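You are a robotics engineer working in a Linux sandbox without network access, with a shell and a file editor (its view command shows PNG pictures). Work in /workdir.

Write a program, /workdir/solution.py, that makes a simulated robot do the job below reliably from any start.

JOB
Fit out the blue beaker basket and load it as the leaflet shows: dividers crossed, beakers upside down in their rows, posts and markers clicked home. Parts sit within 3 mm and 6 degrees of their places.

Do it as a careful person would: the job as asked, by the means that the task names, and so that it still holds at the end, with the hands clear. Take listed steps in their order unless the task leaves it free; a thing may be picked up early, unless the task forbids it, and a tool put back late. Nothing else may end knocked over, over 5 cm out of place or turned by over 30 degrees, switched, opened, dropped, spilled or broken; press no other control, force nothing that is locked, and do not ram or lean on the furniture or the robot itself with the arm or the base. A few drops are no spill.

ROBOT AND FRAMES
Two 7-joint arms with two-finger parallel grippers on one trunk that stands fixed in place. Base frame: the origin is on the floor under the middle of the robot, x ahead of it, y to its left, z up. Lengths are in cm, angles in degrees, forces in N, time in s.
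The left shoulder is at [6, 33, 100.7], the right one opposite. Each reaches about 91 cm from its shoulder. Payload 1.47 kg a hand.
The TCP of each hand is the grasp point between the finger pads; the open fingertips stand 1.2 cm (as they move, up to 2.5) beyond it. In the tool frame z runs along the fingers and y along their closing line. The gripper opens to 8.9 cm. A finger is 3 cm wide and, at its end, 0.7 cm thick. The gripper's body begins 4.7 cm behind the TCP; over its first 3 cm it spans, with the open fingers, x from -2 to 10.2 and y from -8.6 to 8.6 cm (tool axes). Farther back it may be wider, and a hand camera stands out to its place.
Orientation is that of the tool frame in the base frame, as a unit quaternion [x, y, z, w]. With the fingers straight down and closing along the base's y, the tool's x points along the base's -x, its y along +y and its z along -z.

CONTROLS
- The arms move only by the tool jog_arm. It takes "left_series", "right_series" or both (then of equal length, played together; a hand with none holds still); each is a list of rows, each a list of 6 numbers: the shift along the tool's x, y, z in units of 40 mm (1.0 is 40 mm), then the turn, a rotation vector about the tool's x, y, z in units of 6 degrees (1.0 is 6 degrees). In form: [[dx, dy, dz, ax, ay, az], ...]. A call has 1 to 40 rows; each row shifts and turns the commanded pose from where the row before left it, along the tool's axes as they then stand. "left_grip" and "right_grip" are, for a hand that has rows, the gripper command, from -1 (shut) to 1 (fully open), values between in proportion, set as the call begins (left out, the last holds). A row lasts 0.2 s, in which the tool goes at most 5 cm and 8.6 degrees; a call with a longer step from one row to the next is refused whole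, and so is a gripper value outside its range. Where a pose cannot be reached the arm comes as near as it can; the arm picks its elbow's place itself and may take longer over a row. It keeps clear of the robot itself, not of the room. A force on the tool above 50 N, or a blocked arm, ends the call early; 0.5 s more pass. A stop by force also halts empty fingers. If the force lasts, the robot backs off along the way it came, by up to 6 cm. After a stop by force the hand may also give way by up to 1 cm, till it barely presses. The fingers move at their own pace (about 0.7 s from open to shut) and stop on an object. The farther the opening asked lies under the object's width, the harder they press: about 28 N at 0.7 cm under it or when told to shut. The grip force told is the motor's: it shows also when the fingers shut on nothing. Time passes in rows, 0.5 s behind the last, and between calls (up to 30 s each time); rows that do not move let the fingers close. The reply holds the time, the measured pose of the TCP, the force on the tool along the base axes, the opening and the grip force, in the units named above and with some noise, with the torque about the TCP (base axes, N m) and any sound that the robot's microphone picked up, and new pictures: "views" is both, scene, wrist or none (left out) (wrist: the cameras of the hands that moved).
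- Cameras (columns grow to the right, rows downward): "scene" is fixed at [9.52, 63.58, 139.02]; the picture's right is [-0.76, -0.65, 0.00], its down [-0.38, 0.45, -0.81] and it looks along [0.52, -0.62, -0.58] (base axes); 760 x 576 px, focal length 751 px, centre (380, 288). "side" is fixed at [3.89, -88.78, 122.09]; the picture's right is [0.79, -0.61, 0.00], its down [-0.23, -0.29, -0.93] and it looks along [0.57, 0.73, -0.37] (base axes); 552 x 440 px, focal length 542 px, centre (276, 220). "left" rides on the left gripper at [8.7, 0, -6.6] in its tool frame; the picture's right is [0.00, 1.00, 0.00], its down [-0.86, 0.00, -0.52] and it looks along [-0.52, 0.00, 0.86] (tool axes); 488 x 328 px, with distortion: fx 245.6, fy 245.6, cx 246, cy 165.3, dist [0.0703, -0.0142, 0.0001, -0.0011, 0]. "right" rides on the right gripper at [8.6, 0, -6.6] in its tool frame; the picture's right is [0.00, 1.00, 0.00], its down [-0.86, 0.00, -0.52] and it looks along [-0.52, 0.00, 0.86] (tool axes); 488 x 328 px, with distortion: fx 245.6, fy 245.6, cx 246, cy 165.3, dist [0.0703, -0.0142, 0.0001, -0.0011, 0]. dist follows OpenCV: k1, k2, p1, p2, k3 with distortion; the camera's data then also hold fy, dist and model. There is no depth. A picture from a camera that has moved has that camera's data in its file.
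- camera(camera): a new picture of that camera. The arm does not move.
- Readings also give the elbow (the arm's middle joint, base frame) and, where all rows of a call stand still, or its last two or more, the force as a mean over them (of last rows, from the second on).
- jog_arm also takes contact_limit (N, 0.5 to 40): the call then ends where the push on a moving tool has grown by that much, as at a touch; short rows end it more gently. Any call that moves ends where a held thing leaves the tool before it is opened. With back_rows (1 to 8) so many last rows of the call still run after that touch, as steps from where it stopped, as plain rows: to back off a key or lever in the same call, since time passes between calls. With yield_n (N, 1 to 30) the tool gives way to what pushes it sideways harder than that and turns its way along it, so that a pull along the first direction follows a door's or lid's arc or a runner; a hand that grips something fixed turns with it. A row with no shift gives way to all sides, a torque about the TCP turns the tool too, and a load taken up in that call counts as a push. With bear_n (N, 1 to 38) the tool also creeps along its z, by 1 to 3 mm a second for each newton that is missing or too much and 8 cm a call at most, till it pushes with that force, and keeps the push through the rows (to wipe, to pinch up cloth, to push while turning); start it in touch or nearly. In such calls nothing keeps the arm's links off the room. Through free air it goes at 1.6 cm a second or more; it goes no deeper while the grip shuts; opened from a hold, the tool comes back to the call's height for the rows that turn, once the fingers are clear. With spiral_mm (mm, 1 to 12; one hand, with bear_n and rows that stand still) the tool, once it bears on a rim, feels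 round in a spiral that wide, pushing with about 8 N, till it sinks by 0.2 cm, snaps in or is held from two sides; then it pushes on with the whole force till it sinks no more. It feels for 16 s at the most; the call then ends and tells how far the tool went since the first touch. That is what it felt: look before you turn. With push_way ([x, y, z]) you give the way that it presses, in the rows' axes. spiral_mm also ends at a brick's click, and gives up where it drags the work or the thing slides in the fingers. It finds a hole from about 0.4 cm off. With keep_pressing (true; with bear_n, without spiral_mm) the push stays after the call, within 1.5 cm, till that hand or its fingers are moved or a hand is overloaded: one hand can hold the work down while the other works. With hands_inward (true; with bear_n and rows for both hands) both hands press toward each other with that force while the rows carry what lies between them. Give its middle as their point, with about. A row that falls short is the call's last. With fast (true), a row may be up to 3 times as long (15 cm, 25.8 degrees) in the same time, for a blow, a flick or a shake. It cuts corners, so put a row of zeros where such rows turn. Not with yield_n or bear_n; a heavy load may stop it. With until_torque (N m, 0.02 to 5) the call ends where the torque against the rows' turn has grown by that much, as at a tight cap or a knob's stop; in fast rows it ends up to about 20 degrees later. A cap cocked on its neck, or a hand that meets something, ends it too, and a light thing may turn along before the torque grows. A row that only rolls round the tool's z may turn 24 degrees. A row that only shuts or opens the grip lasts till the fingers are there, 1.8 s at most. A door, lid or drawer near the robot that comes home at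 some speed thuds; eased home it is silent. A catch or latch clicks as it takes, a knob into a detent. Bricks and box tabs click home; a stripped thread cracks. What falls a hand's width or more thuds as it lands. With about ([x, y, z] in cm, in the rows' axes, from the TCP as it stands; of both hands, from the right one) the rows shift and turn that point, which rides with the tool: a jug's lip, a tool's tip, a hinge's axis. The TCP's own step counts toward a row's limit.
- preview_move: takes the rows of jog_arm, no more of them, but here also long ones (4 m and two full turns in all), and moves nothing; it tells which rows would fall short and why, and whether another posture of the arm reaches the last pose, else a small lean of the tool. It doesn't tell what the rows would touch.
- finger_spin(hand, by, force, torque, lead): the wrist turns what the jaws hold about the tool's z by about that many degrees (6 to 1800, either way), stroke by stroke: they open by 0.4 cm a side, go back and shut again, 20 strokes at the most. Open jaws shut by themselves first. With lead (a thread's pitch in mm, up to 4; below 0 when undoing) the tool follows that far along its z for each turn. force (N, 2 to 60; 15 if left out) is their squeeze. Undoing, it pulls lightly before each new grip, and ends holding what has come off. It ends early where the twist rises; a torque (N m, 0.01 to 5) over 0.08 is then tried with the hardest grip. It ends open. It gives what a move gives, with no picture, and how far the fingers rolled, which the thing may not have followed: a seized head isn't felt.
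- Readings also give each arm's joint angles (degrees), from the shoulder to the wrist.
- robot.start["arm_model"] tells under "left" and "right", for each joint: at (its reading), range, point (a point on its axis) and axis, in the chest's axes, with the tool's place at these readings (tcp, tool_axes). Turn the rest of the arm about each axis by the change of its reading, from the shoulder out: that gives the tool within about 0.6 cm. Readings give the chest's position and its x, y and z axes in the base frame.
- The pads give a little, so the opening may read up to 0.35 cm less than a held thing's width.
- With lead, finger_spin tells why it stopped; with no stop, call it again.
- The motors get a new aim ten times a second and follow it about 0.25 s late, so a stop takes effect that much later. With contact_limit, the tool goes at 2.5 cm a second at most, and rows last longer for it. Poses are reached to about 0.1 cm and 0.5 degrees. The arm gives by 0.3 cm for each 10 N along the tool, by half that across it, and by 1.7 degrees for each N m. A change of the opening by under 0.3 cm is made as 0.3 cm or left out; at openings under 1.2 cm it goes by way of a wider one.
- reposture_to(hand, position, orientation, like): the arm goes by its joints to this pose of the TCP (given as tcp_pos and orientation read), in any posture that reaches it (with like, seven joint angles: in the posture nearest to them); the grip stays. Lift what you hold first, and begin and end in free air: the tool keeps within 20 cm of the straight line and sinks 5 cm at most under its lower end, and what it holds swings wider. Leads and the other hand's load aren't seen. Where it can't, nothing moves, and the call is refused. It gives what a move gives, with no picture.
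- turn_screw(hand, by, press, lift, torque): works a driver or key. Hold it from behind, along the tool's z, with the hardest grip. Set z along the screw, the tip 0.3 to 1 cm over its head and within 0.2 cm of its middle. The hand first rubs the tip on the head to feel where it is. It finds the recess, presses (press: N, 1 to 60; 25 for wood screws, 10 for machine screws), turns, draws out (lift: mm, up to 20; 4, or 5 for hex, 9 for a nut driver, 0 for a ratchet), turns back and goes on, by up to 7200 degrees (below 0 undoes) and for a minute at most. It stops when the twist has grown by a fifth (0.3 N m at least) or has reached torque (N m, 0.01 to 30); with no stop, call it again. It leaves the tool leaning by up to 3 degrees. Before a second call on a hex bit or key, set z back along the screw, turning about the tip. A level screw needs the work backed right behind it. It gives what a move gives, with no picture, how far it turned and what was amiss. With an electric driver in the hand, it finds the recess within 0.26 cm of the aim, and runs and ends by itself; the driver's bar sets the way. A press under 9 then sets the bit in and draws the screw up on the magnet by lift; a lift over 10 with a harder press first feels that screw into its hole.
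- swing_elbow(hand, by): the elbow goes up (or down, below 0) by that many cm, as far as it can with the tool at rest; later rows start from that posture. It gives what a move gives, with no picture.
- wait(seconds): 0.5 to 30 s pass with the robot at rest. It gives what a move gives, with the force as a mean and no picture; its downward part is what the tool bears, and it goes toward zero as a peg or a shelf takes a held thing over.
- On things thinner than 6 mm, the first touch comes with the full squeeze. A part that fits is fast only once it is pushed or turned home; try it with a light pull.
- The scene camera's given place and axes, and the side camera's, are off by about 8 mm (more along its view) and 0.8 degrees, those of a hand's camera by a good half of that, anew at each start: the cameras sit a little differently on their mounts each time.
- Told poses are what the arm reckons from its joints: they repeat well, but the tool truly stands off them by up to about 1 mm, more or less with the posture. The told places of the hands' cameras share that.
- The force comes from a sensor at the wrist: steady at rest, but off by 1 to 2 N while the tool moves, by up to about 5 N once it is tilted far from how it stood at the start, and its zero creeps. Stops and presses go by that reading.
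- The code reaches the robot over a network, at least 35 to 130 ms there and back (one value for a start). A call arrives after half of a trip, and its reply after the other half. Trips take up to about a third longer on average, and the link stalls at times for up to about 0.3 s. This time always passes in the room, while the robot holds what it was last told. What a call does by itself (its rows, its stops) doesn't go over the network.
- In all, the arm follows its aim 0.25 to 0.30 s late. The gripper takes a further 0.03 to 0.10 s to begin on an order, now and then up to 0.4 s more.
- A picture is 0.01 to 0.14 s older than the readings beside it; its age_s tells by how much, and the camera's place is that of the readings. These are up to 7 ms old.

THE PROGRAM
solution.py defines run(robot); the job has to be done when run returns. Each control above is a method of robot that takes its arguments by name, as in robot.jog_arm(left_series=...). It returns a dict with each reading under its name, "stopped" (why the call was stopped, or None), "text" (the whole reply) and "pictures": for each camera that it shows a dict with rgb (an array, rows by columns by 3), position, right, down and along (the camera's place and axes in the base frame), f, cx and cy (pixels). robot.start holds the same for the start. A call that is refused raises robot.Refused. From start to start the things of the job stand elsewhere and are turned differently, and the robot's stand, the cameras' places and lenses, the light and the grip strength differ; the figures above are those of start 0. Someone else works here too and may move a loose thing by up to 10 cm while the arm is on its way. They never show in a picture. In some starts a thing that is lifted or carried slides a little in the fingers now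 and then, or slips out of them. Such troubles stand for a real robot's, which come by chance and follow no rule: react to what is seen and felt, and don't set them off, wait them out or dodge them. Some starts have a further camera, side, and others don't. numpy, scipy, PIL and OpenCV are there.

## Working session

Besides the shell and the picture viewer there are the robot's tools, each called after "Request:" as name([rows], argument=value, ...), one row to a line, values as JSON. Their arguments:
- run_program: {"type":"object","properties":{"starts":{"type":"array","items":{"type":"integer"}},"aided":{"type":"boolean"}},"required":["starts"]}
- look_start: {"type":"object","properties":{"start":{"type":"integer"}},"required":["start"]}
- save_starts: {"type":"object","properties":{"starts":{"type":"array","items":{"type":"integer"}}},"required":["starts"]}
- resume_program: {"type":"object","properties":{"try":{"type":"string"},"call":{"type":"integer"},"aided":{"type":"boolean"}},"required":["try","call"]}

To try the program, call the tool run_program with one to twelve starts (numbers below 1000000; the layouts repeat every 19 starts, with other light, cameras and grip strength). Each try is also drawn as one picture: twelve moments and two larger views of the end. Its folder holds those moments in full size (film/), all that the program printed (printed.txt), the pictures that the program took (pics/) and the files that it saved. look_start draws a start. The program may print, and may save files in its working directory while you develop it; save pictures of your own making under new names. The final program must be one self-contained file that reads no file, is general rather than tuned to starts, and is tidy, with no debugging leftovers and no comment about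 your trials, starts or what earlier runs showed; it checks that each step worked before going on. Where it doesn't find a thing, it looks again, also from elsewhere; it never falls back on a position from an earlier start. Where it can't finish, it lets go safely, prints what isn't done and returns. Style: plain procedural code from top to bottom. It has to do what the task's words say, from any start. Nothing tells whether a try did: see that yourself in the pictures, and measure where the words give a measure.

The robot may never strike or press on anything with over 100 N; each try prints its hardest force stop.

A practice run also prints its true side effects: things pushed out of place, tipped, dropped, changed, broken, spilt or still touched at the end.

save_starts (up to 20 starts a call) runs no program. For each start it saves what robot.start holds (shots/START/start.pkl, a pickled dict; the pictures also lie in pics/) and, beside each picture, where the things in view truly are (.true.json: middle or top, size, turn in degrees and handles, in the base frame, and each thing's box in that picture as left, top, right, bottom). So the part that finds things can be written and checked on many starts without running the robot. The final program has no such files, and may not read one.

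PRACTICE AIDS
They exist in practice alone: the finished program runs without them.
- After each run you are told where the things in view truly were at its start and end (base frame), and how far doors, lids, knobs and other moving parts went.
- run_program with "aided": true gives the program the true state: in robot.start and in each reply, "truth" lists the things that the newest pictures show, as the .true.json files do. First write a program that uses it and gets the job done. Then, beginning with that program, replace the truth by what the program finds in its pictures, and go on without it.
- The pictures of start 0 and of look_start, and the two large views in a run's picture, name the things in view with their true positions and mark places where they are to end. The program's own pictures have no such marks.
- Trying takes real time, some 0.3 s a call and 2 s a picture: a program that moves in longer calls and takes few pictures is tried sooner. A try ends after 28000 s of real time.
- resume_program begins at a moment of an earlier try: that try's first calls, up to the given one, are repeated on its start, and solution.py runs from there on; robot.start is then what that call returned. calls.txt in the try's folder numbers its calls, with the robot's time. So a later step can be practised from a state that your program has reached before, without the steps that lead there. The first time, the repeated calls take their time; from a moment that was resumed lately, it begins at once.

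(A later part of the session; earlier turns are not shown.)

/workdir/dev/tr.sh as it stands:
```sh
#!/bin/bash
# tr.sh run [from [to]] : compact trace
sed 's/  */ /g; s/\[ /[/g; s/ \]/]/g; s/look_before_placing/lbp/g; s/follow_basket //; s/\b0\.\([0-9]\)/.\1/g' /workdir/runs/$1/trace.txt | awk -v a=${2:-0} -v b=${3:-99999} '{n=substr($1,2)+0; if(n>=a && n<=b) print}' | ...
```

Request:
run_program(starts=[184,181,186], aided=true)

```text
start 184: the program ran to its end; ended at 2125 s after 1137 calls; force stops 0; side effects: none; picture: runs/042_start184/film.png
truly, at the start (base frame, cm): beaker basket middle [51.8, 10.0, 76.2], turned -90.0 degrees; yellow divider middle [50.1, -24.7, 77.3], turned -96.0 degrees; white divider middle [46.1, -24.3, 77.3], turned -96.0 degrees; yellow divider middle [42.2, -23.9, 77.3], turned -96.0 degrees; white divider middle [38.2, -23.6, 77.3], turned -96.0 degrees; red beaker middle [57.6, 39.5, 79.2], turned 90.0 degrees; red beaker middle [48.4, 48.0, 79.2], turned 90.0 degrees; red beaker middle [66.8, 31.0, 79.2], turned 90.0 degrees; white beaker middle [48.4, 31.0, 78.7], turned 90.0 degrees; white beaker middle [66.8, 48.0, 78.7], turned 90.0 degrees; white beaker middle [57.6, 48.0, 78.7], turned 90.0 degrees; steel beaker middle [66.8, 39.5, 78.2], turned 90.0 degrees; steel beaker middle [57.6, 31.0, 78.2], turned 90.0 degrees; steel beaker middle [48.4, 39.5, 78.2], turned 90.0 degrees; stacking post middle [35.3, 50.3, 79.1], turned 99.0 degrees; stacking post middle [36.0, 46.1, 79.1], turned 99.0 degrees
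truly, at the end (base frame, cm): beaker basket middle [51.8, 9.9, 76.2], turned -90.0 degrees; yellow divider middle [52.2, 5.9, 77.2], turned 0.0 degrees; white divider middle [48.1, 9.9, 77.2], turned -90.0 degrees; yellow divider middle [52.1, 13.9, 77.2], turned 0.0 degrees; white divider middle [56.1, 9.9, 77.2], turned -90.0 degrees; red beaker middle [60.1, 1.9, 79.3], turned 50.0 degrees; red beaker middle [60.2, 10.0, 79.3], turned 50.0 degrees; red beaker middle [60.1, 18.1, 79.3], turned 81.0 degrees; white beaker middle [52.2, 1.8, 78.8], turned 61.0 degrees; white beaker middle [52.1, 17.9, 78.8], turned 61.0 degrees; white beaker middle [52.2, 9.9, 78.8], turned 50.0 degrees; steel beaker middle [43.9, 17.9, 78.3], turned 59.0 degrees; steel beaker middle [44.0, 1.8, 78.3], turned 50.0 degrees; steel beaker middle [44.1, 9.9, 78.3], turned 54.0 degrees; stacking post middle [65.3, -3.2, 80.5], turned 70.0 degrees; stacking post middle [65.2, 23.1, 80.5], turned 70.0 degrees
post: the fingers met something
post: out of reach
post: out of reach
post: out of reach
post: out of reach
post: out of reach
post: out of reach
post: out of reach
post: out of reach
Not done: post, post
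err mm 001011211100201--
cpu 231 real 1714 pics 212

start 181: the program ran to its end; ended at 827 s after 526 calls; force stops 0; side effects: none; picture: runs/042_start181/film.png
truly, at the start (base frame, cm): beaker basket middle [61.8, 10.0, 76.2], turned -90.0 degrees; yellow divider middle [57.3, -19.5, 77.3], turned -82.0 degrees; white divider middle [53.3, -20.0, 77.3], turned -82.0 degrees; yellow divider middle [49.3, -20.6, 77.3], turned -82.0 degrees; white divider middle [45.4, -21.2, 77.3], turned -82.0 degrees; red beaker middle [67.6, 39.5, 79.2], turned 90.0 degrees; red beaker middle [58.4, 48.0, 79.2], turned 90.0 degrees; red beaker middle [76.8, 31.0, 79.2], turned 90.0 degrees; white beaker middle [58.4, 31.0, 78.7], turned 90.0 degrees; white beaker middle [76.8, 48.0, 78.7], turned 90.0 degrees; white beaker middle [67.6, 48.0, 78.7], turned 90.0 degrees; steel beaker middle [76.8, 39.5, 78.2], turned 90.0 degrees; steel beaker middle [67.6, 31.0, 78.2], turned 90.0 degrees; steel beaker middle [58.4, 39.5, 78.2], turned 90.0 degrees; stacking post middle [48.4, 50.1, 79.1], turned 89.0 degrees; stacking post middle [48.3, 45.9, 79.1], turned 89.0 degrees
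truly, at the end (base frame, cm): beaker basket middle [61.7, 10.0, 76.2], turned -90.0 degrees; yellow divider middle [62.1, 6.0, 77.2], turned 0.0 degrees; white divider middle [66.1, 10.0, 77.2], turned -89.0 degrees; yellow divider middle [62.0, 14.0, 77.2], turned 0.0 degrees; white divider middle [58.1, 10.0, 77.2], turned -90.0 degrees; red beaker middle [70.2, 10.1, 79.3], turned 60.0 degrees; red beaker middle [70.1, 18.2, 79.3], turned 60.0 degrees; red beaker middle [70.2, 2.1, 79.3], turned 71.0 degrees; white beaker middle [62.2, 2.0, 78.8], turned 61.0 degrees; white beaker middle [62.0, 18.1, 78.8], turned 61.0 degrees; white beaker middle [62.1, 10.0, 78.8], turned 51.0 degrees; steel beaker middle [54.0, 18.0, 78.3], turned 70.0 degrees; steel beaker middle [54.0, 1.9, 78.3], turned 60.0 degrees; steel beaker middle [54.0, 10.1, 78.3], turned 60.0 degrees; stacking post middle [75.3, -3.0, 80.5], turned 71.0 degrees; stacking post middle [48.8, 23.1, 80.5], turned 60.0 degrees
The basket is fitted out and loaded.
err mm 00012122110112--1
cpu 67 real 755 pics 71

start 186: the program ran to its end; ended at 811 s after 537 calls; force stops 0; side effects: none; picture: runs/042_start186/film.png
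truly, at the start (base frame, cm): beaker basket middle [51.8, 5.0, 76.2], turned -90.0 degrees; yellow divider middle [48.5, -30.5, 77.3], turned -105.0 degrees; white divider middle [44.7, -29.5, 77.3], turned -105.0 degrees; yellow divider middle [40.8, -28.5, 77.3], turned -105.0 degrees; white divider middle [36.9, -27.5, 77.3], turned -105.0 degrees; red beaker middle [57.9, 34.2, 79.2], turned 88.0 degrees; red beaker middle [49.0, 43.0, 79.2], turned 88.0 degrees; red beaker middle [66.9, 25.5, 79.2], turned 88.0 degrees; white beaker middle [48.5, 26.0, 78.7], turned 88.0 degrees; white beaker middle [67.3, 42.5, 78.7], turned 88.0 degrees; white beaker middle [58.2, 42.7, 78.7], turned 88.0 degrees; steel beaker middle [67.1, 34.0, 78.2], turned 88.0 degrees; steel beaker middle [57.7, 25.7, 78.2], turned 88.0 degrees; steel beaker middle [48.7, 34.5, 78.2], turned 88.0 degrees; stacking post middle [37.5, 44.7, 79.1], turned 89.0 degrees; stacking post middle [37.4, 40.5, 79.1], turned 89.0 degrees
truly, at the end (base frame, cm): beaker basket middle [51.9, 4.6, 76.2], turned -90.0 degrees; yellow divider middle [52.3, 0.6, 77.2], turned 0.0 degrees; white divider middle [48.3, 4.6, 77.2], turned -90.0 degrees; yellow divider middle [52.3, 8.6, 77.2], turned 0.0 degrees; white divider middle [56.3, 4.7, 77.2], turned -90.0 degrees; red beaker middle [60.3, -3.4, 79.3], turned 48.0 degrees; red beaker middle [60.3, 4.7, 79.3], turned 48.0 degrees; red beaker middle [60.3, 12.8, 79.3], turned 79.0 degrees; white beaker middle [52.3, -3.4, 78.8], turned 59.0 degrees; white beaker middle [52.3, 12.7, 78.8], turned 59.0 degrees; white beaker middle [52.2, 4.7, 78.8], turned 48.0 degrees; steel beaker middle [44.2, 12.7, 78.3], turned 59.0 degrees; steel beaker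 middle [44.3, -3.4, 78.3], turned 49.0 degrees; steel beaker middle [44.2, 4.8, 78.3], turned 49.0 degrees; stacking post middle [65.5, -8.5, 80.5], turned 51.0 degrees; stacking post middle [39.1, 17.7, 80.5], turned 50.0 degrees
The basket is fitted out and loaded.
err mm 10001121111201--1
cpu 66 real 746 pics 74
```

```bash
cd /workdir; dev/tr.sh 042_start184 | grep -E "post|marker|pics survey|FORGET|SAY" | grep -v "preview_move" | cut -c1-170 | head -60
```

```text
[26 48s] pics survey [0, 1, 2, 3, 4, 5]
[43 73s] pics survey [6, 7, 8, 9, 10]
[43 73s] upright post 4 [37.3 37.9 74.6] [35.9 46.1 74.6] [36.6 42. 74.6] [69.4 -9.7 74.6]
[43 73s] upright orange marker 1 [33.2 14.4 74.1]
[43 73s] upright green marker 1 [40.9 29.1 74.7]
[43 73s] fit settle orange marker q .75 [-0. -0. -0. 0. 0. -.03] 
[43 73s] fit settle green marker q .86 [0. -0. .01 0. 0. .23] 
[351 536s] WORK post 1
[351 536s] TAKE post left tilt 30->30 yaw -80->-90 w 1.9 cost 2.7(.0) from [37.3 37.9 79.1] to [65.4 -3.2 76.]
[357 542s] fit take post q .78 [.01 -.11 0. 0. 0. -0.] 
[359 547s] SAY post: the fingers met something
[359 547s] FORGET recover post [37.3 37.7 79.1]
[388 604s] known post q .66 b .71 [36. 46.2 79.1] T [-.03 .09 .01] tilt 0/0
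[388 604s] known post q .68 b .69 [36.6 42. 79.1] 
[388 604s] known post q .21 b .77 [69.4 -9.4 79.1] 
[388 604s] FORGET check_known post [69.4 -9.7 79.1]
[388 604s] known orange marker q .79 b .84 [33.2 14.4 75.1] 
[388 604s] known green marker q .92 b .99 [41. 29.1 75.7] 
[388 604s] upright post 2
[388 604s] fallen post pics [55, 56, 57, 51, 52, 53, 54] near [69.4 -9.7 79.1] 22
[403 642s] fallen post pics [58, 59, 60, 61, 51, 52, 53] near [63.5 -7.5 80.1] 11.0
[403 642s] fallen post pics [55, 56, 57, 51, 52, 53, 54] near [69.4 -9.7 79.1] 22
[420 692s] fallen post pics [62, 63, 64, 65, 51, 52] near [67.3 -8.8 80.5] 11.0
[440 724s] known post q .64 b .67 [36. 46.2 79.1] T [-.02 .08 .01] tilt 0/0
[440 724s] known post q .60 b .61 [36.6 42. 79.1] 
[440 724s] known orange marker q .78 b .83 [33.2 14.4 75.1] 
[440 724s] known green marker q .91 b .99 [41. 29.1 75.7] 
[440 724s] upright post 1 [35.3 50.3 74.6]
[440 724s] WORK post 2
[440 724s] SAY post: out of reach
[440 724s] FORGET recover post [64.4 -9.3 78.2]
[469 782s] known post q .49 b .82 [37.1 42.3 79.1] 
[469 782s] known orange marker q .80 b .81 [33.2 14.4 75.2] 
[469 782s] known green marker q .84 b .97 [41. 29. 75.7] 
[469 782s] upright post 1
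[469 782s] fallen post pics [75, 76, 77, 78, 71, 72, 73, 74] near [64.4 -9.3 78.2] 22
[488 835s] fallen post pics [79, 80, 81, 82, 78, 72] near [63.9 -10.8 75.4] 11.0
[488 835s] fit rest_on_table post q .00 [-0. -0. -0. 0. 0. -0.] 
[488 835s] WORK post 5
[488 835s] TAKE post left tilt 30->30 yaw -60->-90 w 1.9 cost 3.0(.0) from [35.3 50.3 79.1] to [65.4 -3.3 76.]
[496 858s] fit take post q .64 [-.01 -.17 0. 0. 0. -0.] T [.02 -.13 -.02] tilt 0/0
[506 874s] fit measure_in_hand post q .48 [-.01 -.02 -.1 -.2 .18 -0.] T [.09 -0. -.01] tilt 0/0
[506 874s] fit measure_in_hand post q .30 [-.26 -.03 -.17 -.18 .43 -.09] T [.09 -1.65 -1.63] tilt 0/39
[513 882s] fit measure_in_hand post q .49 [-.01 -.02 -0. -.15 .11 -0.] T [0. -.05 -.06] tilt 0/0
[513 882s] fit measure_in_hand post q .33 [-.12 .01 -.4 .01 .3 -.03] T [.04 -1.26 -1.45] tilt 0/45
[523 896s] fit measure_in_hand post q .59 [-.04 0. .09 .03 .05 -0.] T [-.03 .01 .01] tilt 0/0
[535 919s] WORK post 1
[535 919s] SAY post: out of reach
[535 919s] FORGET recover post [62.7 -10.1 76.6]
[568 992s] known post q .47 b .76 [37.2 42. 79.1] 
[568 992s] known orange marker q .77 b .79 [33.2 14.4 75.2] 
[568 992s] known green marker q .82 b .97 [40.9 29.1 75.7] 
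[568 992s] upright post 1
[568 992s] fallen post pics [92, 93, 94, 95, 88, 89, 90, 91] near [62.7 -10.1 76.6] 22
[587 1040s] fallen post pics [96, 97, 98, 99, 95, 89] near [61.3 -8.1 77.8] 11.0
[587 1040s] fit rest_on_table post q .57 [-.03 .49 0. 0. 0. -3.39] 
[587 1040s] WORK post 4
[607 1083s] WORK post 5
[607 1083s] TAKE post left tilt 0->0 yaw 120->90 w 1.9 cost .4(.0) from [36. 46.2 79.1] to [65.3 23.1 76.]
[613 1091s] fit take post q .75 [-.02 .03 0. 0. 0. 0.] T [-.04 .11 .01] tilt 0/0
```

```bash
cd /workdir; ls; ls dev old; wc -l src/*.py; cat dev/mk.sh; cat dev/tr.sh
```

```text
__pycache__
dev
old
pics
runs
shots
solution.py
src
start0
v
dev:
cal003.pkl
cal1.py
cal2.py
cal2_start1.pkl
cal2_start10.pkl
cal2_start11.pkl
cal2_start12.pkl
cal2_start13.pkl
cal2_start16.pkl
cal2_start17.pkl
cal2_start18.pkl
cal2_start5.pkl
cal2_start6.pkl
cal_start1.pkl
cal_start10.pkl
cal_start11.pkl
cal_start12.pkl
cal_start13.pkl
cal_start16.pkl
cal_start17.pkl
cal_start18.pkl
cal_start5.pkl
cal_start6.pkl
calls.py
cams003.pkl
chk.py
col1.py
cr.py
dry.py
e1.py
e2.py
e3.py
e4.py
e50.py
e51.py
e52.py
e53.py
ed.py
ends.py
ends2.py
ends3.py
fk.py
geo.py
graft.py
jl.py
lg.py
lib0.py
m1.py
meas.py
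mk.sh
ml.py
mock.py
mont.py
off.py
off2.py
ov.py
p1.py
p2.py
p3.py
post.py
rec.py
res.sh
sn.py
stop.py
strip.py
t1.py
t10.py
t11.py
t12.py
t2.py
t3.py
t4.py
t5.py
t6.py
t7.py
t8.py
t9.py
things_start1.pkl
things_start10.pkl
things_start11.pkl
things_start12.pkl
things_start13.pkl
things_start16.pkl
things_start17.pkl
things_start18.pkl
things_start5.pkl
things_start6.pkl
tq.sh
tr.sh
u1.py
u10.py
u11.py
u12.py
u13.py
u14.py
u15.py
u16.py
u17.py
u18.py
u19.py
u2.py
u20.py
u21.py
u22.py
u23.py
u24.py
u25.py
u26.py
u27.py
u28.py
u29.py
u3.py
u30.py
u4.py
u5.py
u6.py
u7.py
u8.py
u9.py
w1.py
w2.py
w3.py
w4.py
w5.py
w6.py
w7.py
w8.py
x1.py
x2.py
x3.py
x_flat.py
y1.py
y10.py
y11.py
y12.py
y13.py
y2.py
y3.py
y4.py
y5.py
y6.py
y7.py
y8.py
y9.py

old:
solution_final1.py
solution_final2.py
solution_final3.py
src_014
src_016
src_018
src_020
src_026
src_028
src_034
src_final1
src_final2
src_final3
src_v1
   310 src/a_head.py
   275 src/b_move.py
   255 src/c_see.py
   304 src/d_find.py
   331 src/e_plan.py
   246 src/f_look.py
   509 src/g_work.py
  2230 total
#!/bin/bash
# mk.sh [stage dict] [most dict] [seed] [limit] [resume (run, call)]
cd /workdir; cat src/*.py dev/rec.py > solution.py
echo "_STAGE = ${1:-dict()}; _MOST = ${2:-dict()}; _SEED = ${3:-0}; _LIMIT = ${4:-2300}; _RESUME = ${5:-None}" >> solution.py
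python -c "import ast;ast.parse(open('solution.py').read())" && python -m pyflakes solution.py 2>/dev/null; wc -l solution.py
#!/bin/bash
# tr.sh run [from [to]] : compact trace
sed 's/  */ /g; s/\[ /[/g; s/ \]/]/g; s/look_before_placing/lbp/g; s/follow_basket //; s/\b0\.\([0-9]\)/.\1/g' /workdir/runs/$1/trace.txt | awk -v a=${2:-0} -v b=${3:-99999} '{n=substr($1,2)+0; if(n>=a && n<=b) print}' | cut -c1-200
```

```bash
cd /workdir; cat src/a_head.py src/d_find.py
```

```text
"""Fit out the blue beaker basket and load it as its leaflet shows.

Every thing is modelled as a few convex solids. The same solids serve to find a thing (their outline is
fitted to the edges in the hand cameras' pictures) and to keep the hands clear of it. Lengths are in cm,
angles in degrees, and a pose is a 4 x 4 matrix in the robot's base frame.
"""
import functools
import itertools

import cv2
import numpy as np
from scipy.optimize import least_squares
from scipy.spatial import ConvexHull
from scipy.spatial.transform import Rotation

HANDS = ("left", "right")
BEAKERS = ("red beaker", "white beaker", "steel beaker")
DIVIDERS = ("white divider", "yellow divider")
MARKERS = ("orange marker", "green marker")
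PARTS = BEAKERS + ("post",) + DIVIDERS[::-1] + MARKERS

# The basket's frame: origin on the table under the middle of the floor grid, studs toward -x.
FLOOR, WALL_TOP, WALL_IN, WALL_OUT = 0.5, 4.52, 12.13, 12.49
GROOVE, CELL, SOCKET, POST_FOOT = 4.0, 8.05, 13.15, 2.0
STUD_X, STUD_Y, TAB_TOP, STUD_TOP = -13.95, 7.0, 3.0, 4.07

HEIGHT = {"red beaker": 9.5, "white beaker": 8.5, "steel beaker": 7.6, "white divider": 5.4,
          "yellow divider": 5.4, "post": 9.0, "orange marker": 2.2, "green marker": 2.2}
TALLEST = 11.5
GRID_BARS = 24
TABLE_DEPTH, TABLE_LENGTH = 44.0, 102.0

# The arm: from the TCP to the wrist's cross link, that link, and from there to the shoulder when stretched.
HAND_LENGTH, WRIST_LINK, STRETCH = 24.7, 7.6, 64.8
FULL_OPEN = 8.9
MOST_TRIES = 10
NO_WAY, ASKEW = "no clear way within reach", "askew in the fingers"


# ---------------------------------------------------------------- poses

def shift(x=0.0, y=0.0, z=0.0):
    pose = np.eye(4)
    pose[:3, 3] = x, y, z
    return pose


def turn(axis, degrees):
    pose = np.eye(4)
    pose[:3, :3] = Rotation.from_euler(axis, degrees, degrees=True).as_matrix()
    return pose


def nudge(steps):
    """The pose for a shift and a rotation vector, given as six numbers; or many such poses."""
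    flat = np.array(steps, float).reshape(-1, 6)
    poses = np.tile(np.eye(4), (len(flat), 1, 1))
    poses[:, :3, :3] = Rotation.from_rotvec(flat[:, 3:], degrees=True).as_matrix()
    poses[:, :3, 3] = flat[:, :3]
    return poses.reshape(np.shape(steps)[:-1] + (4, 4))


def as_step(pose):
    return np.r_[pose[:3, 3], Rotation.from_matrix(pose[:3, :3]).as_rotvec(degrees=True)]


def inverse(pose):
    return np.linalg.inv(pose)


def apply(pose, points):
    return np.asarray(points) @ pose[:3, :3].T + pose[:3, 3]


def apply_each(poses, points):
    poses = np.asarray(poses)
    return points @ poses[:, :3, :3].transpose(0, 2, 1) + poses[:, None, :3, 3]


def raised(pose, by):
    return shift(z=by) @ pose


def unit(vectors):
    return vectors / (np.linalg.norm(vectors, axis=-1, keepdims=True) + 1e-12)


def heading(pose):
    """The turn of a pose about the vertical, told by its y axis."""
    return np.degrees(np.arctan2(-pose[0, 1], pose[1, 1]))


def lean(pose):
    return np.degrees(np.arccos(np.clip(pose[2, 2], -1, 1)))


def apart(first, second):
    """The angle between some directions and others."""
    return np.degrees(np.arccos(np.clip(np.sum(first * second, -1), -1, 1)))


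def pointing(yaw, pitch):
    """Fingers down, closing along y; pitched so that the tips lead and the camera trails; then yawed."""
    return turn("z", yaw) @ turn("y", 180 - pitch)


# ---------------------------------------------------------------- shapes

def solid(corners, spacing=0.4):
    """A convex solid: its face planes, and samples along its edges with the normals of the two faces."""
    corners = np.asarray(corners, float)
    hull = ConvexHull(corners)
    samples = []
    for face, (triangle, neighbours) in enumerate(zip(hull.simplices, hull.neighbors)):
        for k, other in enumerate(neighbours):
            first, second = hull.equations[face, :3], hull.equations[other, :3]
            if other > face and first @ second < 0.99999:
                a, b = corners[np.delete(triangle, k)]
                length = np.linalg.norm(b - a)
                count = max(1, round(np.linalg.norm((b - a) / spacing)))
                samples += [(a + (i + 0.5) / count * (b - a), (b - a) / length, first, second) for i in range(count)]
    return {"planes": np.unique(hull.equations.round(5), axis=0), "edges": np.array(samples),
            "triangles": corners[hull.simplices], "low": corners.min(0), "high": corners.max(0)}


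def box(xs, ys, zs, spacing=0.4):
    return solid(list(itertools.product(xs, ys, zs)), spacing)


def revolved(profile, x=0.0, y=0.0, sides=40, spacing=0.3):
    angles = np.arange(sides) * 2 * np.pi / sides
    return solid([(x + r * np.cos(a), y + r * np.sin(a), z) for r, z in profile for a in angles], spacing)


def basket_shape():
    parts = []
    for bar in np.arange(-11, 12, 2):
        across, along = (bar - 0.3, bar + 0.3), (-12, 12)
        parts += [box(across, along, (0.08, FLOOR), 2 / 3), box(along, across, (0.08, FLOOR), 2 / 3)]
    for side in (-1, 1):
        across, along = (side * WALL_IN, side * WALL_OUT), (-WALL_OUT, WALL_OUT)
        parts += [box(across, along, (0.1, WALL_TOP)), box(along, across, (0.1, WALL_TOP)),
                  box((-14.97, -WALL_OUT), (side * STUD_Y - 1.1, side * STUD_Y + 1.1), (2.35, TAB_TOP), 0.3),
                  revolved([(0.35, TAB_TOP), (0.35, STUD_TOP)], STUD_X, side * STUD_Y, 8)]
        parts += [revolved([(1.2, 0.1), (1.2, WALL_TOP)], side * SOCKET, y, 24)
                  for y in (-SOCKET, SOCKET)]
    return parts


def divider_shape(slots_up):
    outline = [(12.03, 0), (12.03, 5.0), (11.63, 5.4)]
    return [solid([(side * x, y, z if slots_up else 5.4 - z) for x, z in outline
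                   for side in (-1, 1) for y in (-0.15, 0.15)], np.array([0.6, 1.0, 0.15]))]


def prism(section, ys, spacing):
    return solid([(x, y, z) for x, z in section for y in ys], spacing)


# The table's origin is its front left corner, the leaflet's the lower left corner of its page. That of the rack,
# the tray and the holder lies amid the feet of the parts that wait on them. The wall includes its fittings and,
# left of the table, a door's handle.
LEAFLET_PAGE = [prism(((0, 0), (14.4, 26.7), (14.5, 26.7), (0.1, 0)), (0, -42.4), 1.0)]
SHAPES = {
    "basket": basket_shape(),
    "white divider": divider_shape(True),
    "yellow divider": divider_shape(False),
    "post": [revolved([(0.93, 2.5), (0.93, 8.9), (0.84, 9.0)], sides=24, spacing=0.2),
             revolved([(0.5, 0), (0.67, 0.2), (0.67, 2.5)], sides=24, spacing=0.2)],
    "table": [box((0, TABLE_DEPTH), (-TABLE_LENGTH, 0), (-2.0, 0), 1.5)],
    "wall": [box((TABLE_DEPTH - out, 99), ys, zs, 99) for out, ys, zs in
             ((0.5, (-200, 100), (-99, 36)), (2.5, (-200, 100), (36, 99)), (6, (8, 100), (-99, 99)))],
    "leaflet": [prism(((-0.5, 0), (13.7, 27), (15.6, 27), (1.2, 0)), (0.15, -42.8), 1.0),
                box((0, 18.5), (0, -42.4), (0, 0.2), 1.0)],
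    "rack": [box((-7.5, 7.5), (-10, 10), (-0.6, -0.1))]
    + [box((x - 0.55, x + 0.55), (y - 0.6, y + 0.6), (0, 2.0)) for x in (-6, -2, 2, 6) for y in (-8.5, 8.5)],
    "tray": [box((-13.3, 13.3), (-12.3, 12.3), (-0.4, -0.1))]
    + [box((12.9 * side, 13.4 * side), (-12.3, 12.3), (-0.4, 0.8)) for side in (-1, 1)]
    + [box((-13.3, 13.3), (11.9 * side, 12.4 * side), (-0.4, 0.8)) for side in (-1, 1)],
    "holder": [box((-3, 3), (-15.3, 8.7), (-0.6, -0.1))]
    + [revolved([(1.1, 0), (1.1, 1.8)], 0, y, 12) for y in (-6.3, -2.1, 2.1, 6.3)],
}
for name in BEAKERS:
    SHAPES[name] = [revolved([(3.12, 0), (2.305, HEIGHT[name] - 0.15), (2.18, HEIGHT[name])])]
for name in MARKERS:
    SHAPES[name] = [revolved([(0.93, 0), (0.99, 0.08), (0.99, 2.02), (0.83, 2.2)], sides=24, spacing=0.15)]


def new_thing(kind, pose, shape=None):
    return {"kind": kind, "pose": pose, "shape": shape or SHAPES[kind]}


def without(things, *skip):
    return [thing for thing in things if not any(thing is skipped for skipped in skip)]


def family(kind):
    return kind.split()[-1]


def middle(thing):
    """The middle of a thing, in its own frame."""
    corners = np.array([part[end] for part in thing["shape"] for end in ("low", "high")])
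    return (corners.min(0) + corners.max(0)) / 2


def position(thing):
    return apply(thing["pose"], middle(thing))


def upside_down(kind):
    return shift(z=HEIGHT[kind]) @ turn("x", 180)


def fingertips(width):
    """How far the fingertips stand beyond the TCP: the fingers swing forward as they close."""
    return 1.2 + np.sqrt(5.5 ** 2 - (width / 2 - 0.9) ** 2) - 4.2


@functools.cache
def finger_shape(width):
    tip, pad = fingertips(width), width / 2
    parts = []
    for side in (-1, 1):
        blade = [(1.25, 0, 0), (1.25, 0.7, 0), (1.5, 0, 0.3), (1.5, 0.7, 0.3), (1.5, 0, 4.0), (1.5, 1.1, 4.0)]
        knuckle = [(1.5, 0.2, 4.0), (1.5, 1.6, 3.9), (1.2, 3.1, 5.5), (1.2, 3.2, 6.7), (1.5, 0.5, 5.5)]
        link = [(0.9, 3.2, 5.6), (0.9, 4.2, 7.0), (0.9, 4.0, 9.5), (0.9, 0.8, 7.0)]
        parts += [solid([(k * x, side * (pad + y), tip - z) for x, y, z in corners for k in (-1, 1)])
                  for corners in (blade, knuckle, link)]
    return parts


def palm_shape():
    """The gripper's body, the box on its back, the camera with its bracket, and the wrist."""
    body = [(k * x, side * y, z) for x, y, z in ((2.0, 3.5, -4.7), (3.4, 5.3, -9.0), (3.8, 4.2, -15.0))
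            for k in (-1, 1) for side in (-1, 1)]
    mount = shift(8.7, 0, -6.6) @ turn("y", -31)
    camera = apply(mount, list(itertools.product((-1.5, 1.5), (-1.6, 1.6), (-2.2, 0.9))))
    bracket = [(x, y, z + k) for x, z in ((3.0, -11.5), (9.0, -7.8)) for y in (-0.6, 0.6) for k in (-0.6, 0.6)]
    return [solid(body), box((-6.3, -3.0), (-2.2, 2.2), (-12.5, -7.0)), solid(camera), solid(bracket),
            revolved([(4.6, -15.0), (4.6, -30.0)], sides=12)]


def body_points(thing, count):
    """Some points just under a thing's surface, in its own frame."""
    triangles = np.concatenate([part["triangles"] for part in thing["shape"]])
    chance = np.random.default_rng(0)
    area = np.linalg.norm(np.cross(triangles[:, 1] - triangles[:, 0], triangles[:, 2] - triangles[:, 0]), axis=1)
    chosen = triangles[chance.choice(len(area), count, p=area / area.sum())]
    points = np.einsum("nk,nkj->nj", chance.dirichlet((1, 1, 1), count), chosen)
    return middle(thing) + 0.85 * (points - middle(thing))


def skin(parts, spacing=0.9):
    """Points spread over the surface of some solids, their corners and edges included."""
    points = []
    for a, b, c in np.concatenate([part["triangles"] for part in parts]):
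        n = int(np.ceil(max(np.linalg.norm(a - b), np.linalg.norm(b - c), np.linalg.norm(c - a)) / spacing))
        points += [(i * a + j * b + (n - i - j) * c) / n for i in range(n + 1) for j in range(n + 1 - i)]
    points = np.r_[np.concatenate([part["triangles"].reshape(-1, 3) for part in parts]), points]
    return points[np.unique(np.round(points / (0.7 * spacing)), axis=0, return_index=True)[1]]


PALM = palm_shape()
PALM_SKIN = np.r_[skin(PALM[:4], 1.1), skin(PALM[4:], 2.0)]


@functools.cache
def hand_skin(width):
    return np.r_[skin(finger_shape(width), 0.7), PALM_SKIN]


@functools.cache
def part_skin(kind):
    return skin(SHAPES[kind], 0.6)


def hand_at(pose, width):
    return new_thing("hand", pose, finger_shape(round(width, 1)) + PALM)


def gaps(points, things, far=2.5):
    """For each point, how far it is from the nearest of the things (at most `far`; below 0 inside one)."""
    flat = points.reshape(-1, 3)
    gap = np.full(len(flat), far)
    bounds = flat.min(0, initial=np.inf) - far, flat.max(0, initial=-np.inf) + far
    for thing in things:
        lows, highs = (np.array([part[end] for part in thing["shape"]]) for end in ("low", "high"))
        centre = apply(thing["pose"], (lows.min(0) + highs.max(0)) / 2)
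        half = np.abs(thing["pose"][:3, :3]) @ (highs.max(0) - lows.min(0)) / 2
        if (centre + half < bounds[0]).any() or (centre - half > bounds[1]).any():
            continue
        near = np.flatnonzero(flat[:, 2] < centre[2] + half[2] + far)
        for axis in (0, 1):
            near = near[np.abs(flat[near, axis] - centre[axis]) < half[axis] + far]
        local = (flat[near] - thing["pose"][:3, 3]) @ thing["pose"][:3, :3]
        reached = ((lows - far < local.max(0, initial=-np.inf)) & (highs + far > local.min(0, initial=np.inf))).all(1)
        for part in itertools.compress(thing["shape"], reached):
            close = np.flatnonzero(local[:, 2] < part["high"][2] + far)
            close = close[((local[close] > part["low"] - far) & (local[close] < part["high"] + far)).all(1)]
            if len(close):
                distance = (local[close] @ part["planes"][:, :3].T + part["planes"][:, 3]).max(1)
                gap[near[close]] = np.minimum(gap[near[close]], distance)
    return gap.reshape(points.shape[:-1])


def clearances(poses, points, things, far=2.5):
    """For each pose of a body given by its points, its gap to the things."""
    return gaps(apply_each(poses, points), things, far).min(1)



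# ---------------------------------------------------------------- finding things

# How high above the table the parts wait, on their rack, tray or holder.
REST = {"divider": 0.6, "beaker": 0.4, "post": 0.6, "marker": 0.2}
STANDS = {"divider": "rack", "beaker": "tray", "post": "holder"}
RACK_PITCH = 4.0
VOXEL = 0.6
BASKET_BLOCK = new_thing("basket", None, [box((-WALL_OUT, WALL_OUT), (-WALL_OUT, WALL_OUT), (0, WALL_TOP))])


def rough_basket(pictures):
    """Where the basket stands, to about a centimetre, anywhere in front of the robot."""
    pose = best_pose(BASKET_BLOCK, around(shift(55, 0, 74), 30, 2.0, range(-20, 21, 10), (-3, 0, 3)), pictures, [], 1.5)
    return best_pose(BASKET_BLOCK, around(pose, 3, 0.75, range(-9, 10, 3), range(-3, 4)), pictures, [], 0.9)


def basket_in(picture, guess):
    """The basket's pose as one picture alone shows it, and the quality of that match."""
    poses = around(guess, 3.0, 0.25, range(-4, 5, 2), (-1.5, -1, -0.5, 0, 0.5, 1, 1.5))
    scores = evidence(new_thing("basket", guess), poses, [picture], [], 0.2)
    tries = [new_thing("basket", pose) for pose in [guess] + peaks(poses, scores, 0.9, 6)]
    marks = [fit(basket, [picture], [], (1, 1, 1, 1, 1, 2), (4, 3, 2, 2)) for basket in tries]
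    return tries[np.argmax(marks)]["pose"], max(marks)


def balance_colours(job, basket, pictures):
    """Scale each camera's colours so that the table in front of the basket has its usual colour."""
    strip = apply(basket, list(itertools.product((-19, -18, -17, -16), (-11, -10, -4, -2, 0, 2, 4, 10, 11), (0,))))
    for camera in {picture["camera"] for picture in pictures}:
        seen = np.concatenate([colours_at(p, strip, "raw") for p in pictures if p["camera"] == camera])
        if np.isfinite(seen[:, 0]).sum() > 8:
            job["balance"][camera] = TABLE_RGB / np.nanmedian(seen, 0)


def seat_camera(job, hand, pictures):
< truncated lines 348-370 >
...       basket = first @ nudge(np.r_[x[:3], 0, 0, x[3]])
        errors = [x[4:] / np.tile((0.03, 0.02, 0.03, 0.4, 0.4, 0.4), 2)]
        for picture, seen in sightings:
            step = nudge(x[4:].reshape(2, 6)[HANDS.index(picture["camera"])])
            corrected = picture["tool"] @ step @ inverse(picture["tool"]) @ seen
            errors.append(as_step(inverse(basket) @ corrected) / (0.06, 0.06, 0.06, 0.12, 0.12, 0.1))
        return np.concatenate(errors)

    x = least_squares(mismatch, np.zeros(16), loss="soft_l1", f_scale=2.0).x
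    for hand, step in zip(HANDS, x[4:].reshape(2, 6)):
        job["mount"][hand] = nudge(step) @ job["mount"][hand]
    return first @ nudge(np.r_[x[:3], 0, 0, x[3]]), np.abs(mismatch(x)[12:]).max()


def find_scenery(basket, pictures):
    """The table, the wall behind it and the leaflet, each looked for where it belongs beside the basket."""
    level = shift(*basket["pose"][:3, 3])
    table = new_thing("table", level @ shift(-22, 44, 0))
    fit(table, pictures, [basket], (3, 3, 0, 0, 0, 2), (20, 12, 6, 3, 2))
    page = new_thing("leaflet", table["pose"] @ shift(25, -59.5, 0), LEAFLET_PAGE)
    page["pose"] = best_pose(page, around(page["pose"], 8, 1.0, (-6, -3, 0, 3, 6)), pictures, [], 0.9)
    fit(page, pictures, [basket], (2, 2, 0, 0, 0, 2), (8, 5, 3, 2))
    return [table, new_thing("wall", table["pose"]), new_thing("leaflet", page["pose"])]


def on_table(job, step, rise):
    """Upright poses all over the table, at some height above it."""
    centre = job["table"]["pose"] @ shift(TABLE_DEPTH / 2, -TABLE_LENGTH / 2, rise)
    poses = around(centre, TABLE_LENGTH / 2, step)
    return poses[np.abs(apply(inverse(centre), poses[:, :3, 3])[:, 0]) < TABLE_DEPTH / 2]


def stand_under(parts):
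    """The rack, tray or holder on which some parts wait in their rows."""
    feet = np.array([part["pose"][:3, 3] for part in parts])
    steps = (feet[:, None] - feet) @ (1, 1j, 0)
    yaw = np.degrees(np.angle((steps[np.abs(steps) < 10] ** 4).sum())) / 4
    return new_thing(STANDS[family(parts[0]["kind"])], shift(*feet.mean(0)) @ turn("z", yaw))


def body_likeness(thing, pictures, things, image="rgb"):
    """How much of a thing's visible surface has its colour, or is rated high for it."""
    points = apply(thing["pose"], body_points(thing, 200))
    others = without(things, thing)
    seen = np.concatenate([colours_at(p, points[~hidden(points, p, others)], image) for p in pictures])
    seen = seen[np.isfinite(seen[:, 0])]
    return float((likeness(thing["kind"], seen) if image == "rgb" else seen[:, 0]).sum() / (len(seen) + 5))


def search_upright(job, kind, pictures, count, least, witnesses=0):
    """Look all over the table for parts of a kind that stand upright and aren't known yet. Up to `count` of them
    join the known things, if their mark is `least` or more and so many pictures, each by itself, bear them out.
    A divider is also looked for right beside each known one."""
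    step, turning = (0.8, 5.0) if kind in DIVIDERS else (1.0, 0.0) if kind in BEAKERS else (0.5, 0.0)
    model = new_thing(kind, None, SHAPES[kind][:1])
    poses = on_table(job, step, REST[family(kind)])
    solids = [thing for thing in job["things"] if thing["kind"] not in SCENERY + tuple(STANDS.values())]
    high = poses[:, :3, 3] + (0, 0, 0.8 * HEIGHT[kind])
    suits = np.array([likeness(kind, colours_at(picture, high)) for picture in pictures])
    poses = poses[(suits.max(0) > 0.7) & (gaps(poses[:, :3, 3] + (0, 0, 0.8), solids) > (2.0 if turning else 0.5))]
    if turning:
        poses = (poses[:, None] @ [turn("z", angle) for angle in np.arange(0, 180, turning)]).reshape(-1, 4, 4)
        for reach in (-10, 10):
            high = (poses @ (reach, 0, 0.8 * HEIGHT[kind], 1))[:, :3]
            poses = poses[np.max([likeness(kind, colours_at(picture, high)) for picture in pictures], 0) > 0.7]
    scores = evidence(model, poses, pictures, job["things"], 0.75 * step)
    turns, tries = np.unique((-0.4 * turning, 0, 0.4 * turning)), []
    guesses = [best_pose(model, around(pose, step, step / 3, turns), pictures, job["things"], 0.3)
               for pose in peaks(poses, scores, 2.0, 2 * count + 4)]
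    guesses += [known["pose"] @ shift(0, side) for known in solids for side in (-RACK_PITCH, RACK_PITCH)
                if kind in DIVIDERS and known["kind"] in DIVIDERS and "fallen" not in known]
    for pose in guesses:
        thing = {**model, "pose": pose}
        match = fit(thing, pictures, job["things"], (1, 1, 0.3 if kind in MARKERS else 0.05, 0, 0, turning))
        if sum(quality(thing, [picture], job["things"]) > 0.5 for picture in pictures) >= witnesses:
            tries.append((match * body_likeness(thing, pictures, job["things"]), thing))
    found = []
    for mark, thing in sorted(tries, key=lambda pair: -pair[0]):
        inside = apply(thing["pose"], skin(thing["shape"]) * (0.9, 0.5, 0.8) + (0, 0, 0.8))
        if len(found) < count and mark > least and gaps(inside, solids + found).min() > (1.0 if turning else 0.0):
            found.append(new_thing(kind, thing["pose"]))
    job["things"] += found
    return found


def rate_pixels(job, kind, picture):
    """Rate each pixel of a picture by how well it suits a kind of part; lower where a known thing explains it."""
    rows, columns = picture["rgb"].shape[:2]
    pixels = np.stack(np.meshgrid(np.arange(1.0, columns, 3), np.arange(1.0, rows, 3)), -1)
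    lens = np.c_[np.diag(np.r_[picture["focal"], 0])[:, :2], np.r_[picture["centre"], 1]]
    flat = cv2.undistortPoints(pixels.reshape(-1, 1, 2), lens, np.array(picture["dist"], float))[:, 0]
    rays, eye = np.c_[flat, np.ones(len(flat))] @ picture["pose"][:3, :3].T, picture["pose"][:3, 3]
    ends = eye + rays * (job["level"] - eye[2]) / np.minimum(rays[:, 2:], -0.1)

    def spread(mask):
        mask = cv2.dilate(mask.reshape(pixels.shape[:2]).astype(np.float32), np.ones((2, 2)))
        return cv2.resize(mask, (columns, rows))

    off_table = spread(gaps(ends - (0, 0, 1), [job["table"]]) > 0)
    explained = np.maximum(likeness("table", picture["rgb"]), off_table)
    for known in {thing["kind"] for thing in job["things"]} - set(SCENERY):
        covered = hidden(ends, {**picture, "own": []}, [thing for thing in job["things"] if thing["kind"] == known])
        explained = np.maximum(explained, spread(covered) * likeness(known, picture["rgb"]))
    picture["rating"] = np.dstack([likeness(kind, picture["rgb"]) * (1 - 0.6 * explained)] * 3).astype(np.float32)


def rate_space(job, pictures, near, radius):
    """A grid of points over the table, and for each how well the pictures that show it agree on a high rating.
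    Points that are far from `near` count for less, and those inside known things count against."""
    axes = np.arange(-1.5, TABLE_DEPTH + 2, VOXEL), np.arange(-TABLE_LENGTH - 1.5, 2, VOXEL), np.arange(-0.9, 19, VOXEL)
    grid = apply(job["table"]["pose"], np.stack(np.meshgrid(*axes, indexing="ij"), -1))
    points = grid.reshape(-1, 3)
    nearness = 1 / (1 + (np.linalg.norm(points[:, :2] - near[:2], axis=1) / radius) ** 6)
    close = np.flatnonzero(nearness > 0.1)
    ratings = np.array([colours_at(picture, points[close], "rating")[:, 0] for picture in pictures])
    likely = (ratings > 0.5).sum(0) > 1
    shown = np.array([np.isfinite(rating[likely]) & ~hidden(points[close[likely]], picture, job["things"])
                      for rating, picture in zip(ratings, pictures)])
    votes = np.zeros(len(points))
    votes[close[likely]] = ((np.nansum(ratings[:, likely] * shown, 0) + 0.3) / (shown.sum(0) + 1)) ** 2
    votes[close[gaps(points[close], job["things"], 0.1) < -0.35]] = -1
    return grid, (votes * nearness).reshape(grid.shape[:-1])


def jostle(poses, centre, count, distance, angle, chance):
    """Some poses, and for each several more that are shifted and turned a little about the part's middle."""
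    steps = nudge(chance.normal(size=(count * len(poses), 6)) * np.r_[[distance] * 3, angle])
    return np.r_[poses, np.repeat(poses, count, 0) @ shift(*centre) @ steps @ shift(*-centre)]


def best_of_each_spot(poses, centre, scores, each, count):
    """The best poses, but only a few of those that put the part's middle at about the same spot."""
    order = np.argsort(-scores)
    cells = np.round(apply_each(poses[order], centre[None])[:, 0] / 2.5)
    spots = np.unique(cells, axis=0, return_inverse=True)[1].ravel()
    by_spot = np.argsort(spots, kind="stable")
    rank = np.empty(len(spots), int)
    rank[by_spot] = np.arange(len(spots)) - np.searchsorted(spots[by_spot], spots[by_spot])
    return poses[order[rank < each][:count]]


def search_fallen(job, kind, pictures, near, radius):
    """Look for a part that may lie in any way: first where its colour fills enough space, then where its
    outline shows. Gives the candidates, each with a mark, the best first."""
    model, chance = new_thing(kind, None), job["chance"]
    body, centre = body_points(model, 40), middle(model)
    angles = np.array((12.0, 3.0, 3.0) if kind in DIVIDERS else (9.0, 9.0, 0.0))
    for picture in pictures:
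        rate_pixels(job, kind, picture)
    grid, votes = rate_space(job, pictures, near, radius)
    to_grid = np.diag([1 / VOXEL] * 3 + [1]) @ inverse(shift(*grid[0, 0, 0]) @ turn("z", heading(job["table"]["pose"])))

    def filling(poses):
        cells = np.clip(np.round(apply_each(to_grid @ poses, body)).astype(int), 0, np.array(votes.shape) - 1)
        return votes[cells[..., 0], cells[..., 1], cells[..., 2]].mean(1)

    weights = np.maximum(votes, 1e-3).ravel() ** 3
    poses = np.tile(np.eye(4), (60000, 1, 1))
    poses[:, :3, :3] = Rotation.random(len(poses), chance).as_matrix()
    poses[:, :3, 3] = (chance.choice(grid.reshape(-1, 3), len(poses), p=weights / weights.sum())
                       - np.einsum("nij,nj->ni", poses[:, :3, :3], chance.choice(body, len(poses))))
    for size in (2.0, 1.3, 0.8):
        poses = best_of_each_spot(poses, centre, filling(poses), 60, 3000)
        poses = jostle(poses, centre, 10, 0.5 * size, angles * size, chance)
    poses = best_of_each_spot(poses, centre, filling(poses), 150, 3000)
    for probe, each, count in ((0.6, 15, 120), (0.45, 10, 70), (0.3, 6, 40), (0.25, 3, 0)):
        scores = evidence(model, poses, pictures, job["things"], probe) * np.clip(filling(poses) + 0.3, 0, 0.8)
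        poses = best_of_each_spot(poses, centre, scores, each, count or 8)
        poses = jostle(poses, centre, 12, 0.7 * probe, angles * probe * 1.5, chance) if count else poses
    tries = []
    for pose, flip in itertools.product(poses, (np.eye(4), upside_down(kind))):
        thing = new_thing(kind, pose @ flip)
        frame = thing["pose"] @ shift(*centre)
        match = fit(thing, pictures, job["things"], np.r_[1, 1, 1, angles], (6, 4, 3, 2, 2), frame)
        if gaps(apply(thing["pose"], body), job["things"]).min() > -0.5:
            tries.append((match * body_likeness(thing, pictures, job["things"], "rating"), thing))
    return sorted(tries, key=lambda pair: -pair[0])


def slots_shown(divider, pictures, things):
    """How clearly some pictures show a divider's slots where its pose has them; below 0 if they show none."""
    heights = (3.6, 4.2, 4.8) if divider["kind"] == "white divider" else (0.6, 1.2, 1.8)
    spots = np.array(list(itertools.product((-GROOVE, GROOVE), (-0.25, 0.25), heights)))
    lines = apply(divider["pose"], spots[:, None] + np.outer((-0.75, 0.75, -0.3, -0.15, 0, 0.15, 0.3), (1, 0, 0)))
    total = 0.0
    for picture in pictures:
        seen = colours_at(picture, lines)
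        shown = ~hidden(lines.reshape(-1, 3), picture, things + [divider]).reshape(len(lines), -1).any(1)
        shown &= likeness(divider["kind"], seen[:, :2]).min(1) > 0.4
        ridge = np.minimum(contrast(seen[:, 2:], seen[:, :1]), contrast(seen[:, 2:], seen[:, 1:2])).max(1)
        total += (np.sqrt(ridge) - 0.3)[shown & np.isfinite(seen).all((1, 2))].sum()
    return total


def hole_shown(marker, picture, things):
    """Above 0 if the marker's end that faces a camera is dark in its middle, or plain, just as its pose has it."""
    facing = unit(apply(inverse(marker["pose"]), picture["pose"][:3, 3]) - middle(marker))[2]
    circle = np.array([(np.cos(angle), np.sin(angle), 0) for angle in np.arange(12) * np.pi / 6])
    points = apply(marker["pose"], np.r_[0.2 * circle, 0.68 * circle] + (0, 0, HEIGHT[marker["kind"]] * (facing > 0)))
    seen = colours_at(picture, points).mean(1)
    if not np.isfinite(seen).all() or hidden(points, picture, things).any():
        return 0.0
    darkness = np.clip(1 - np.median(seen[:12]) / np.median(seen[12:]), 0.08, 0.45)
    return (0.16 - darkness) * np.sign(facing) * np.clip(4 * abs(facing) - 0.4, 0, 1)


def marker_mark(marker, pose, pictures, things):
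    """How well some close pictures, each by itself, show a marker turned as in a pose."""
    marks = []
    for picture in pictures:
        trial = {**marker, "pose": pose}
        match = fit(trial, [picture], things, (0.15, 0.15, 0.1, 0, 0, 0), (4, 2))
        marks.append(match + hole_shown(trial, picture, things))
    return np.mean(marks)


def settle(thing, pictures, things):
    """The outline of a divider or a marker leaves open which way it lies: its openings tell that. In doubt, a divider
    is the right way up. A marker may stand on either end, lie in any direction or, less likely, be propped up."""
    if thing["kind"] in DIVIDERS:
        poses = [thing["pose"], thing["pose"] @ upside_down(thing["kind"])]
        marks = [slots_shown({**thing, "pose": pose}, pictures, things) + 2 * pose[2, 2] for pose in poses]
        thing["pose"] = poses[np.argmax(marks)]
    elif thing["kind"] in MARKERS:
        ways = [(0, 0), (180, 0), *itertools.product((90,), range(0, 360, 15)),
                *itertools.product((25, 55, 125, 155), range(0, 360, 30))]
        poses = [shift(*position(thing)) @ turn("z", yaw) @ turn("y", tip) @ shift(*-middle(thing))
                 for tip, yaw in ways]
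        propped = np.array([tip % 90 > 0 for tip, _ in ways])
        best = np.argmax([marker_mark(thing, pose, pictures, things) for pose in poses] - 0.06 * propped)
        thing["pose"] = poses[best]
        fit(thing, pictures, things, (0.3, 0.3, 0.3, 8 * propped[best], 8 * propped[best], 3), (4, 3, 2))


def rest_on_table(job, thing, pictures):
    """Its shadow can make a part seem sunk into the table: fit it again at the height where it rests on the top."""
    sunk = -gaps(apply(thing["pose"], part_skin(thing["kind"])), [job["table"]]).min()
    if sunk > 0.15:
        thing["pose"] = raised(thing["pose"], sunk)
        fit(thing, pictures, job["things"], (0.5, 0.5, 0, 0, 0, 3), (6, 4, 3, 2))


def showing(thing, pictures, things, least):
    """The pictures that show more than some samples of a thing's outline."""
    return [picture for picture in pictures if len(outline(thing, picture, things)[0]) > least]
```

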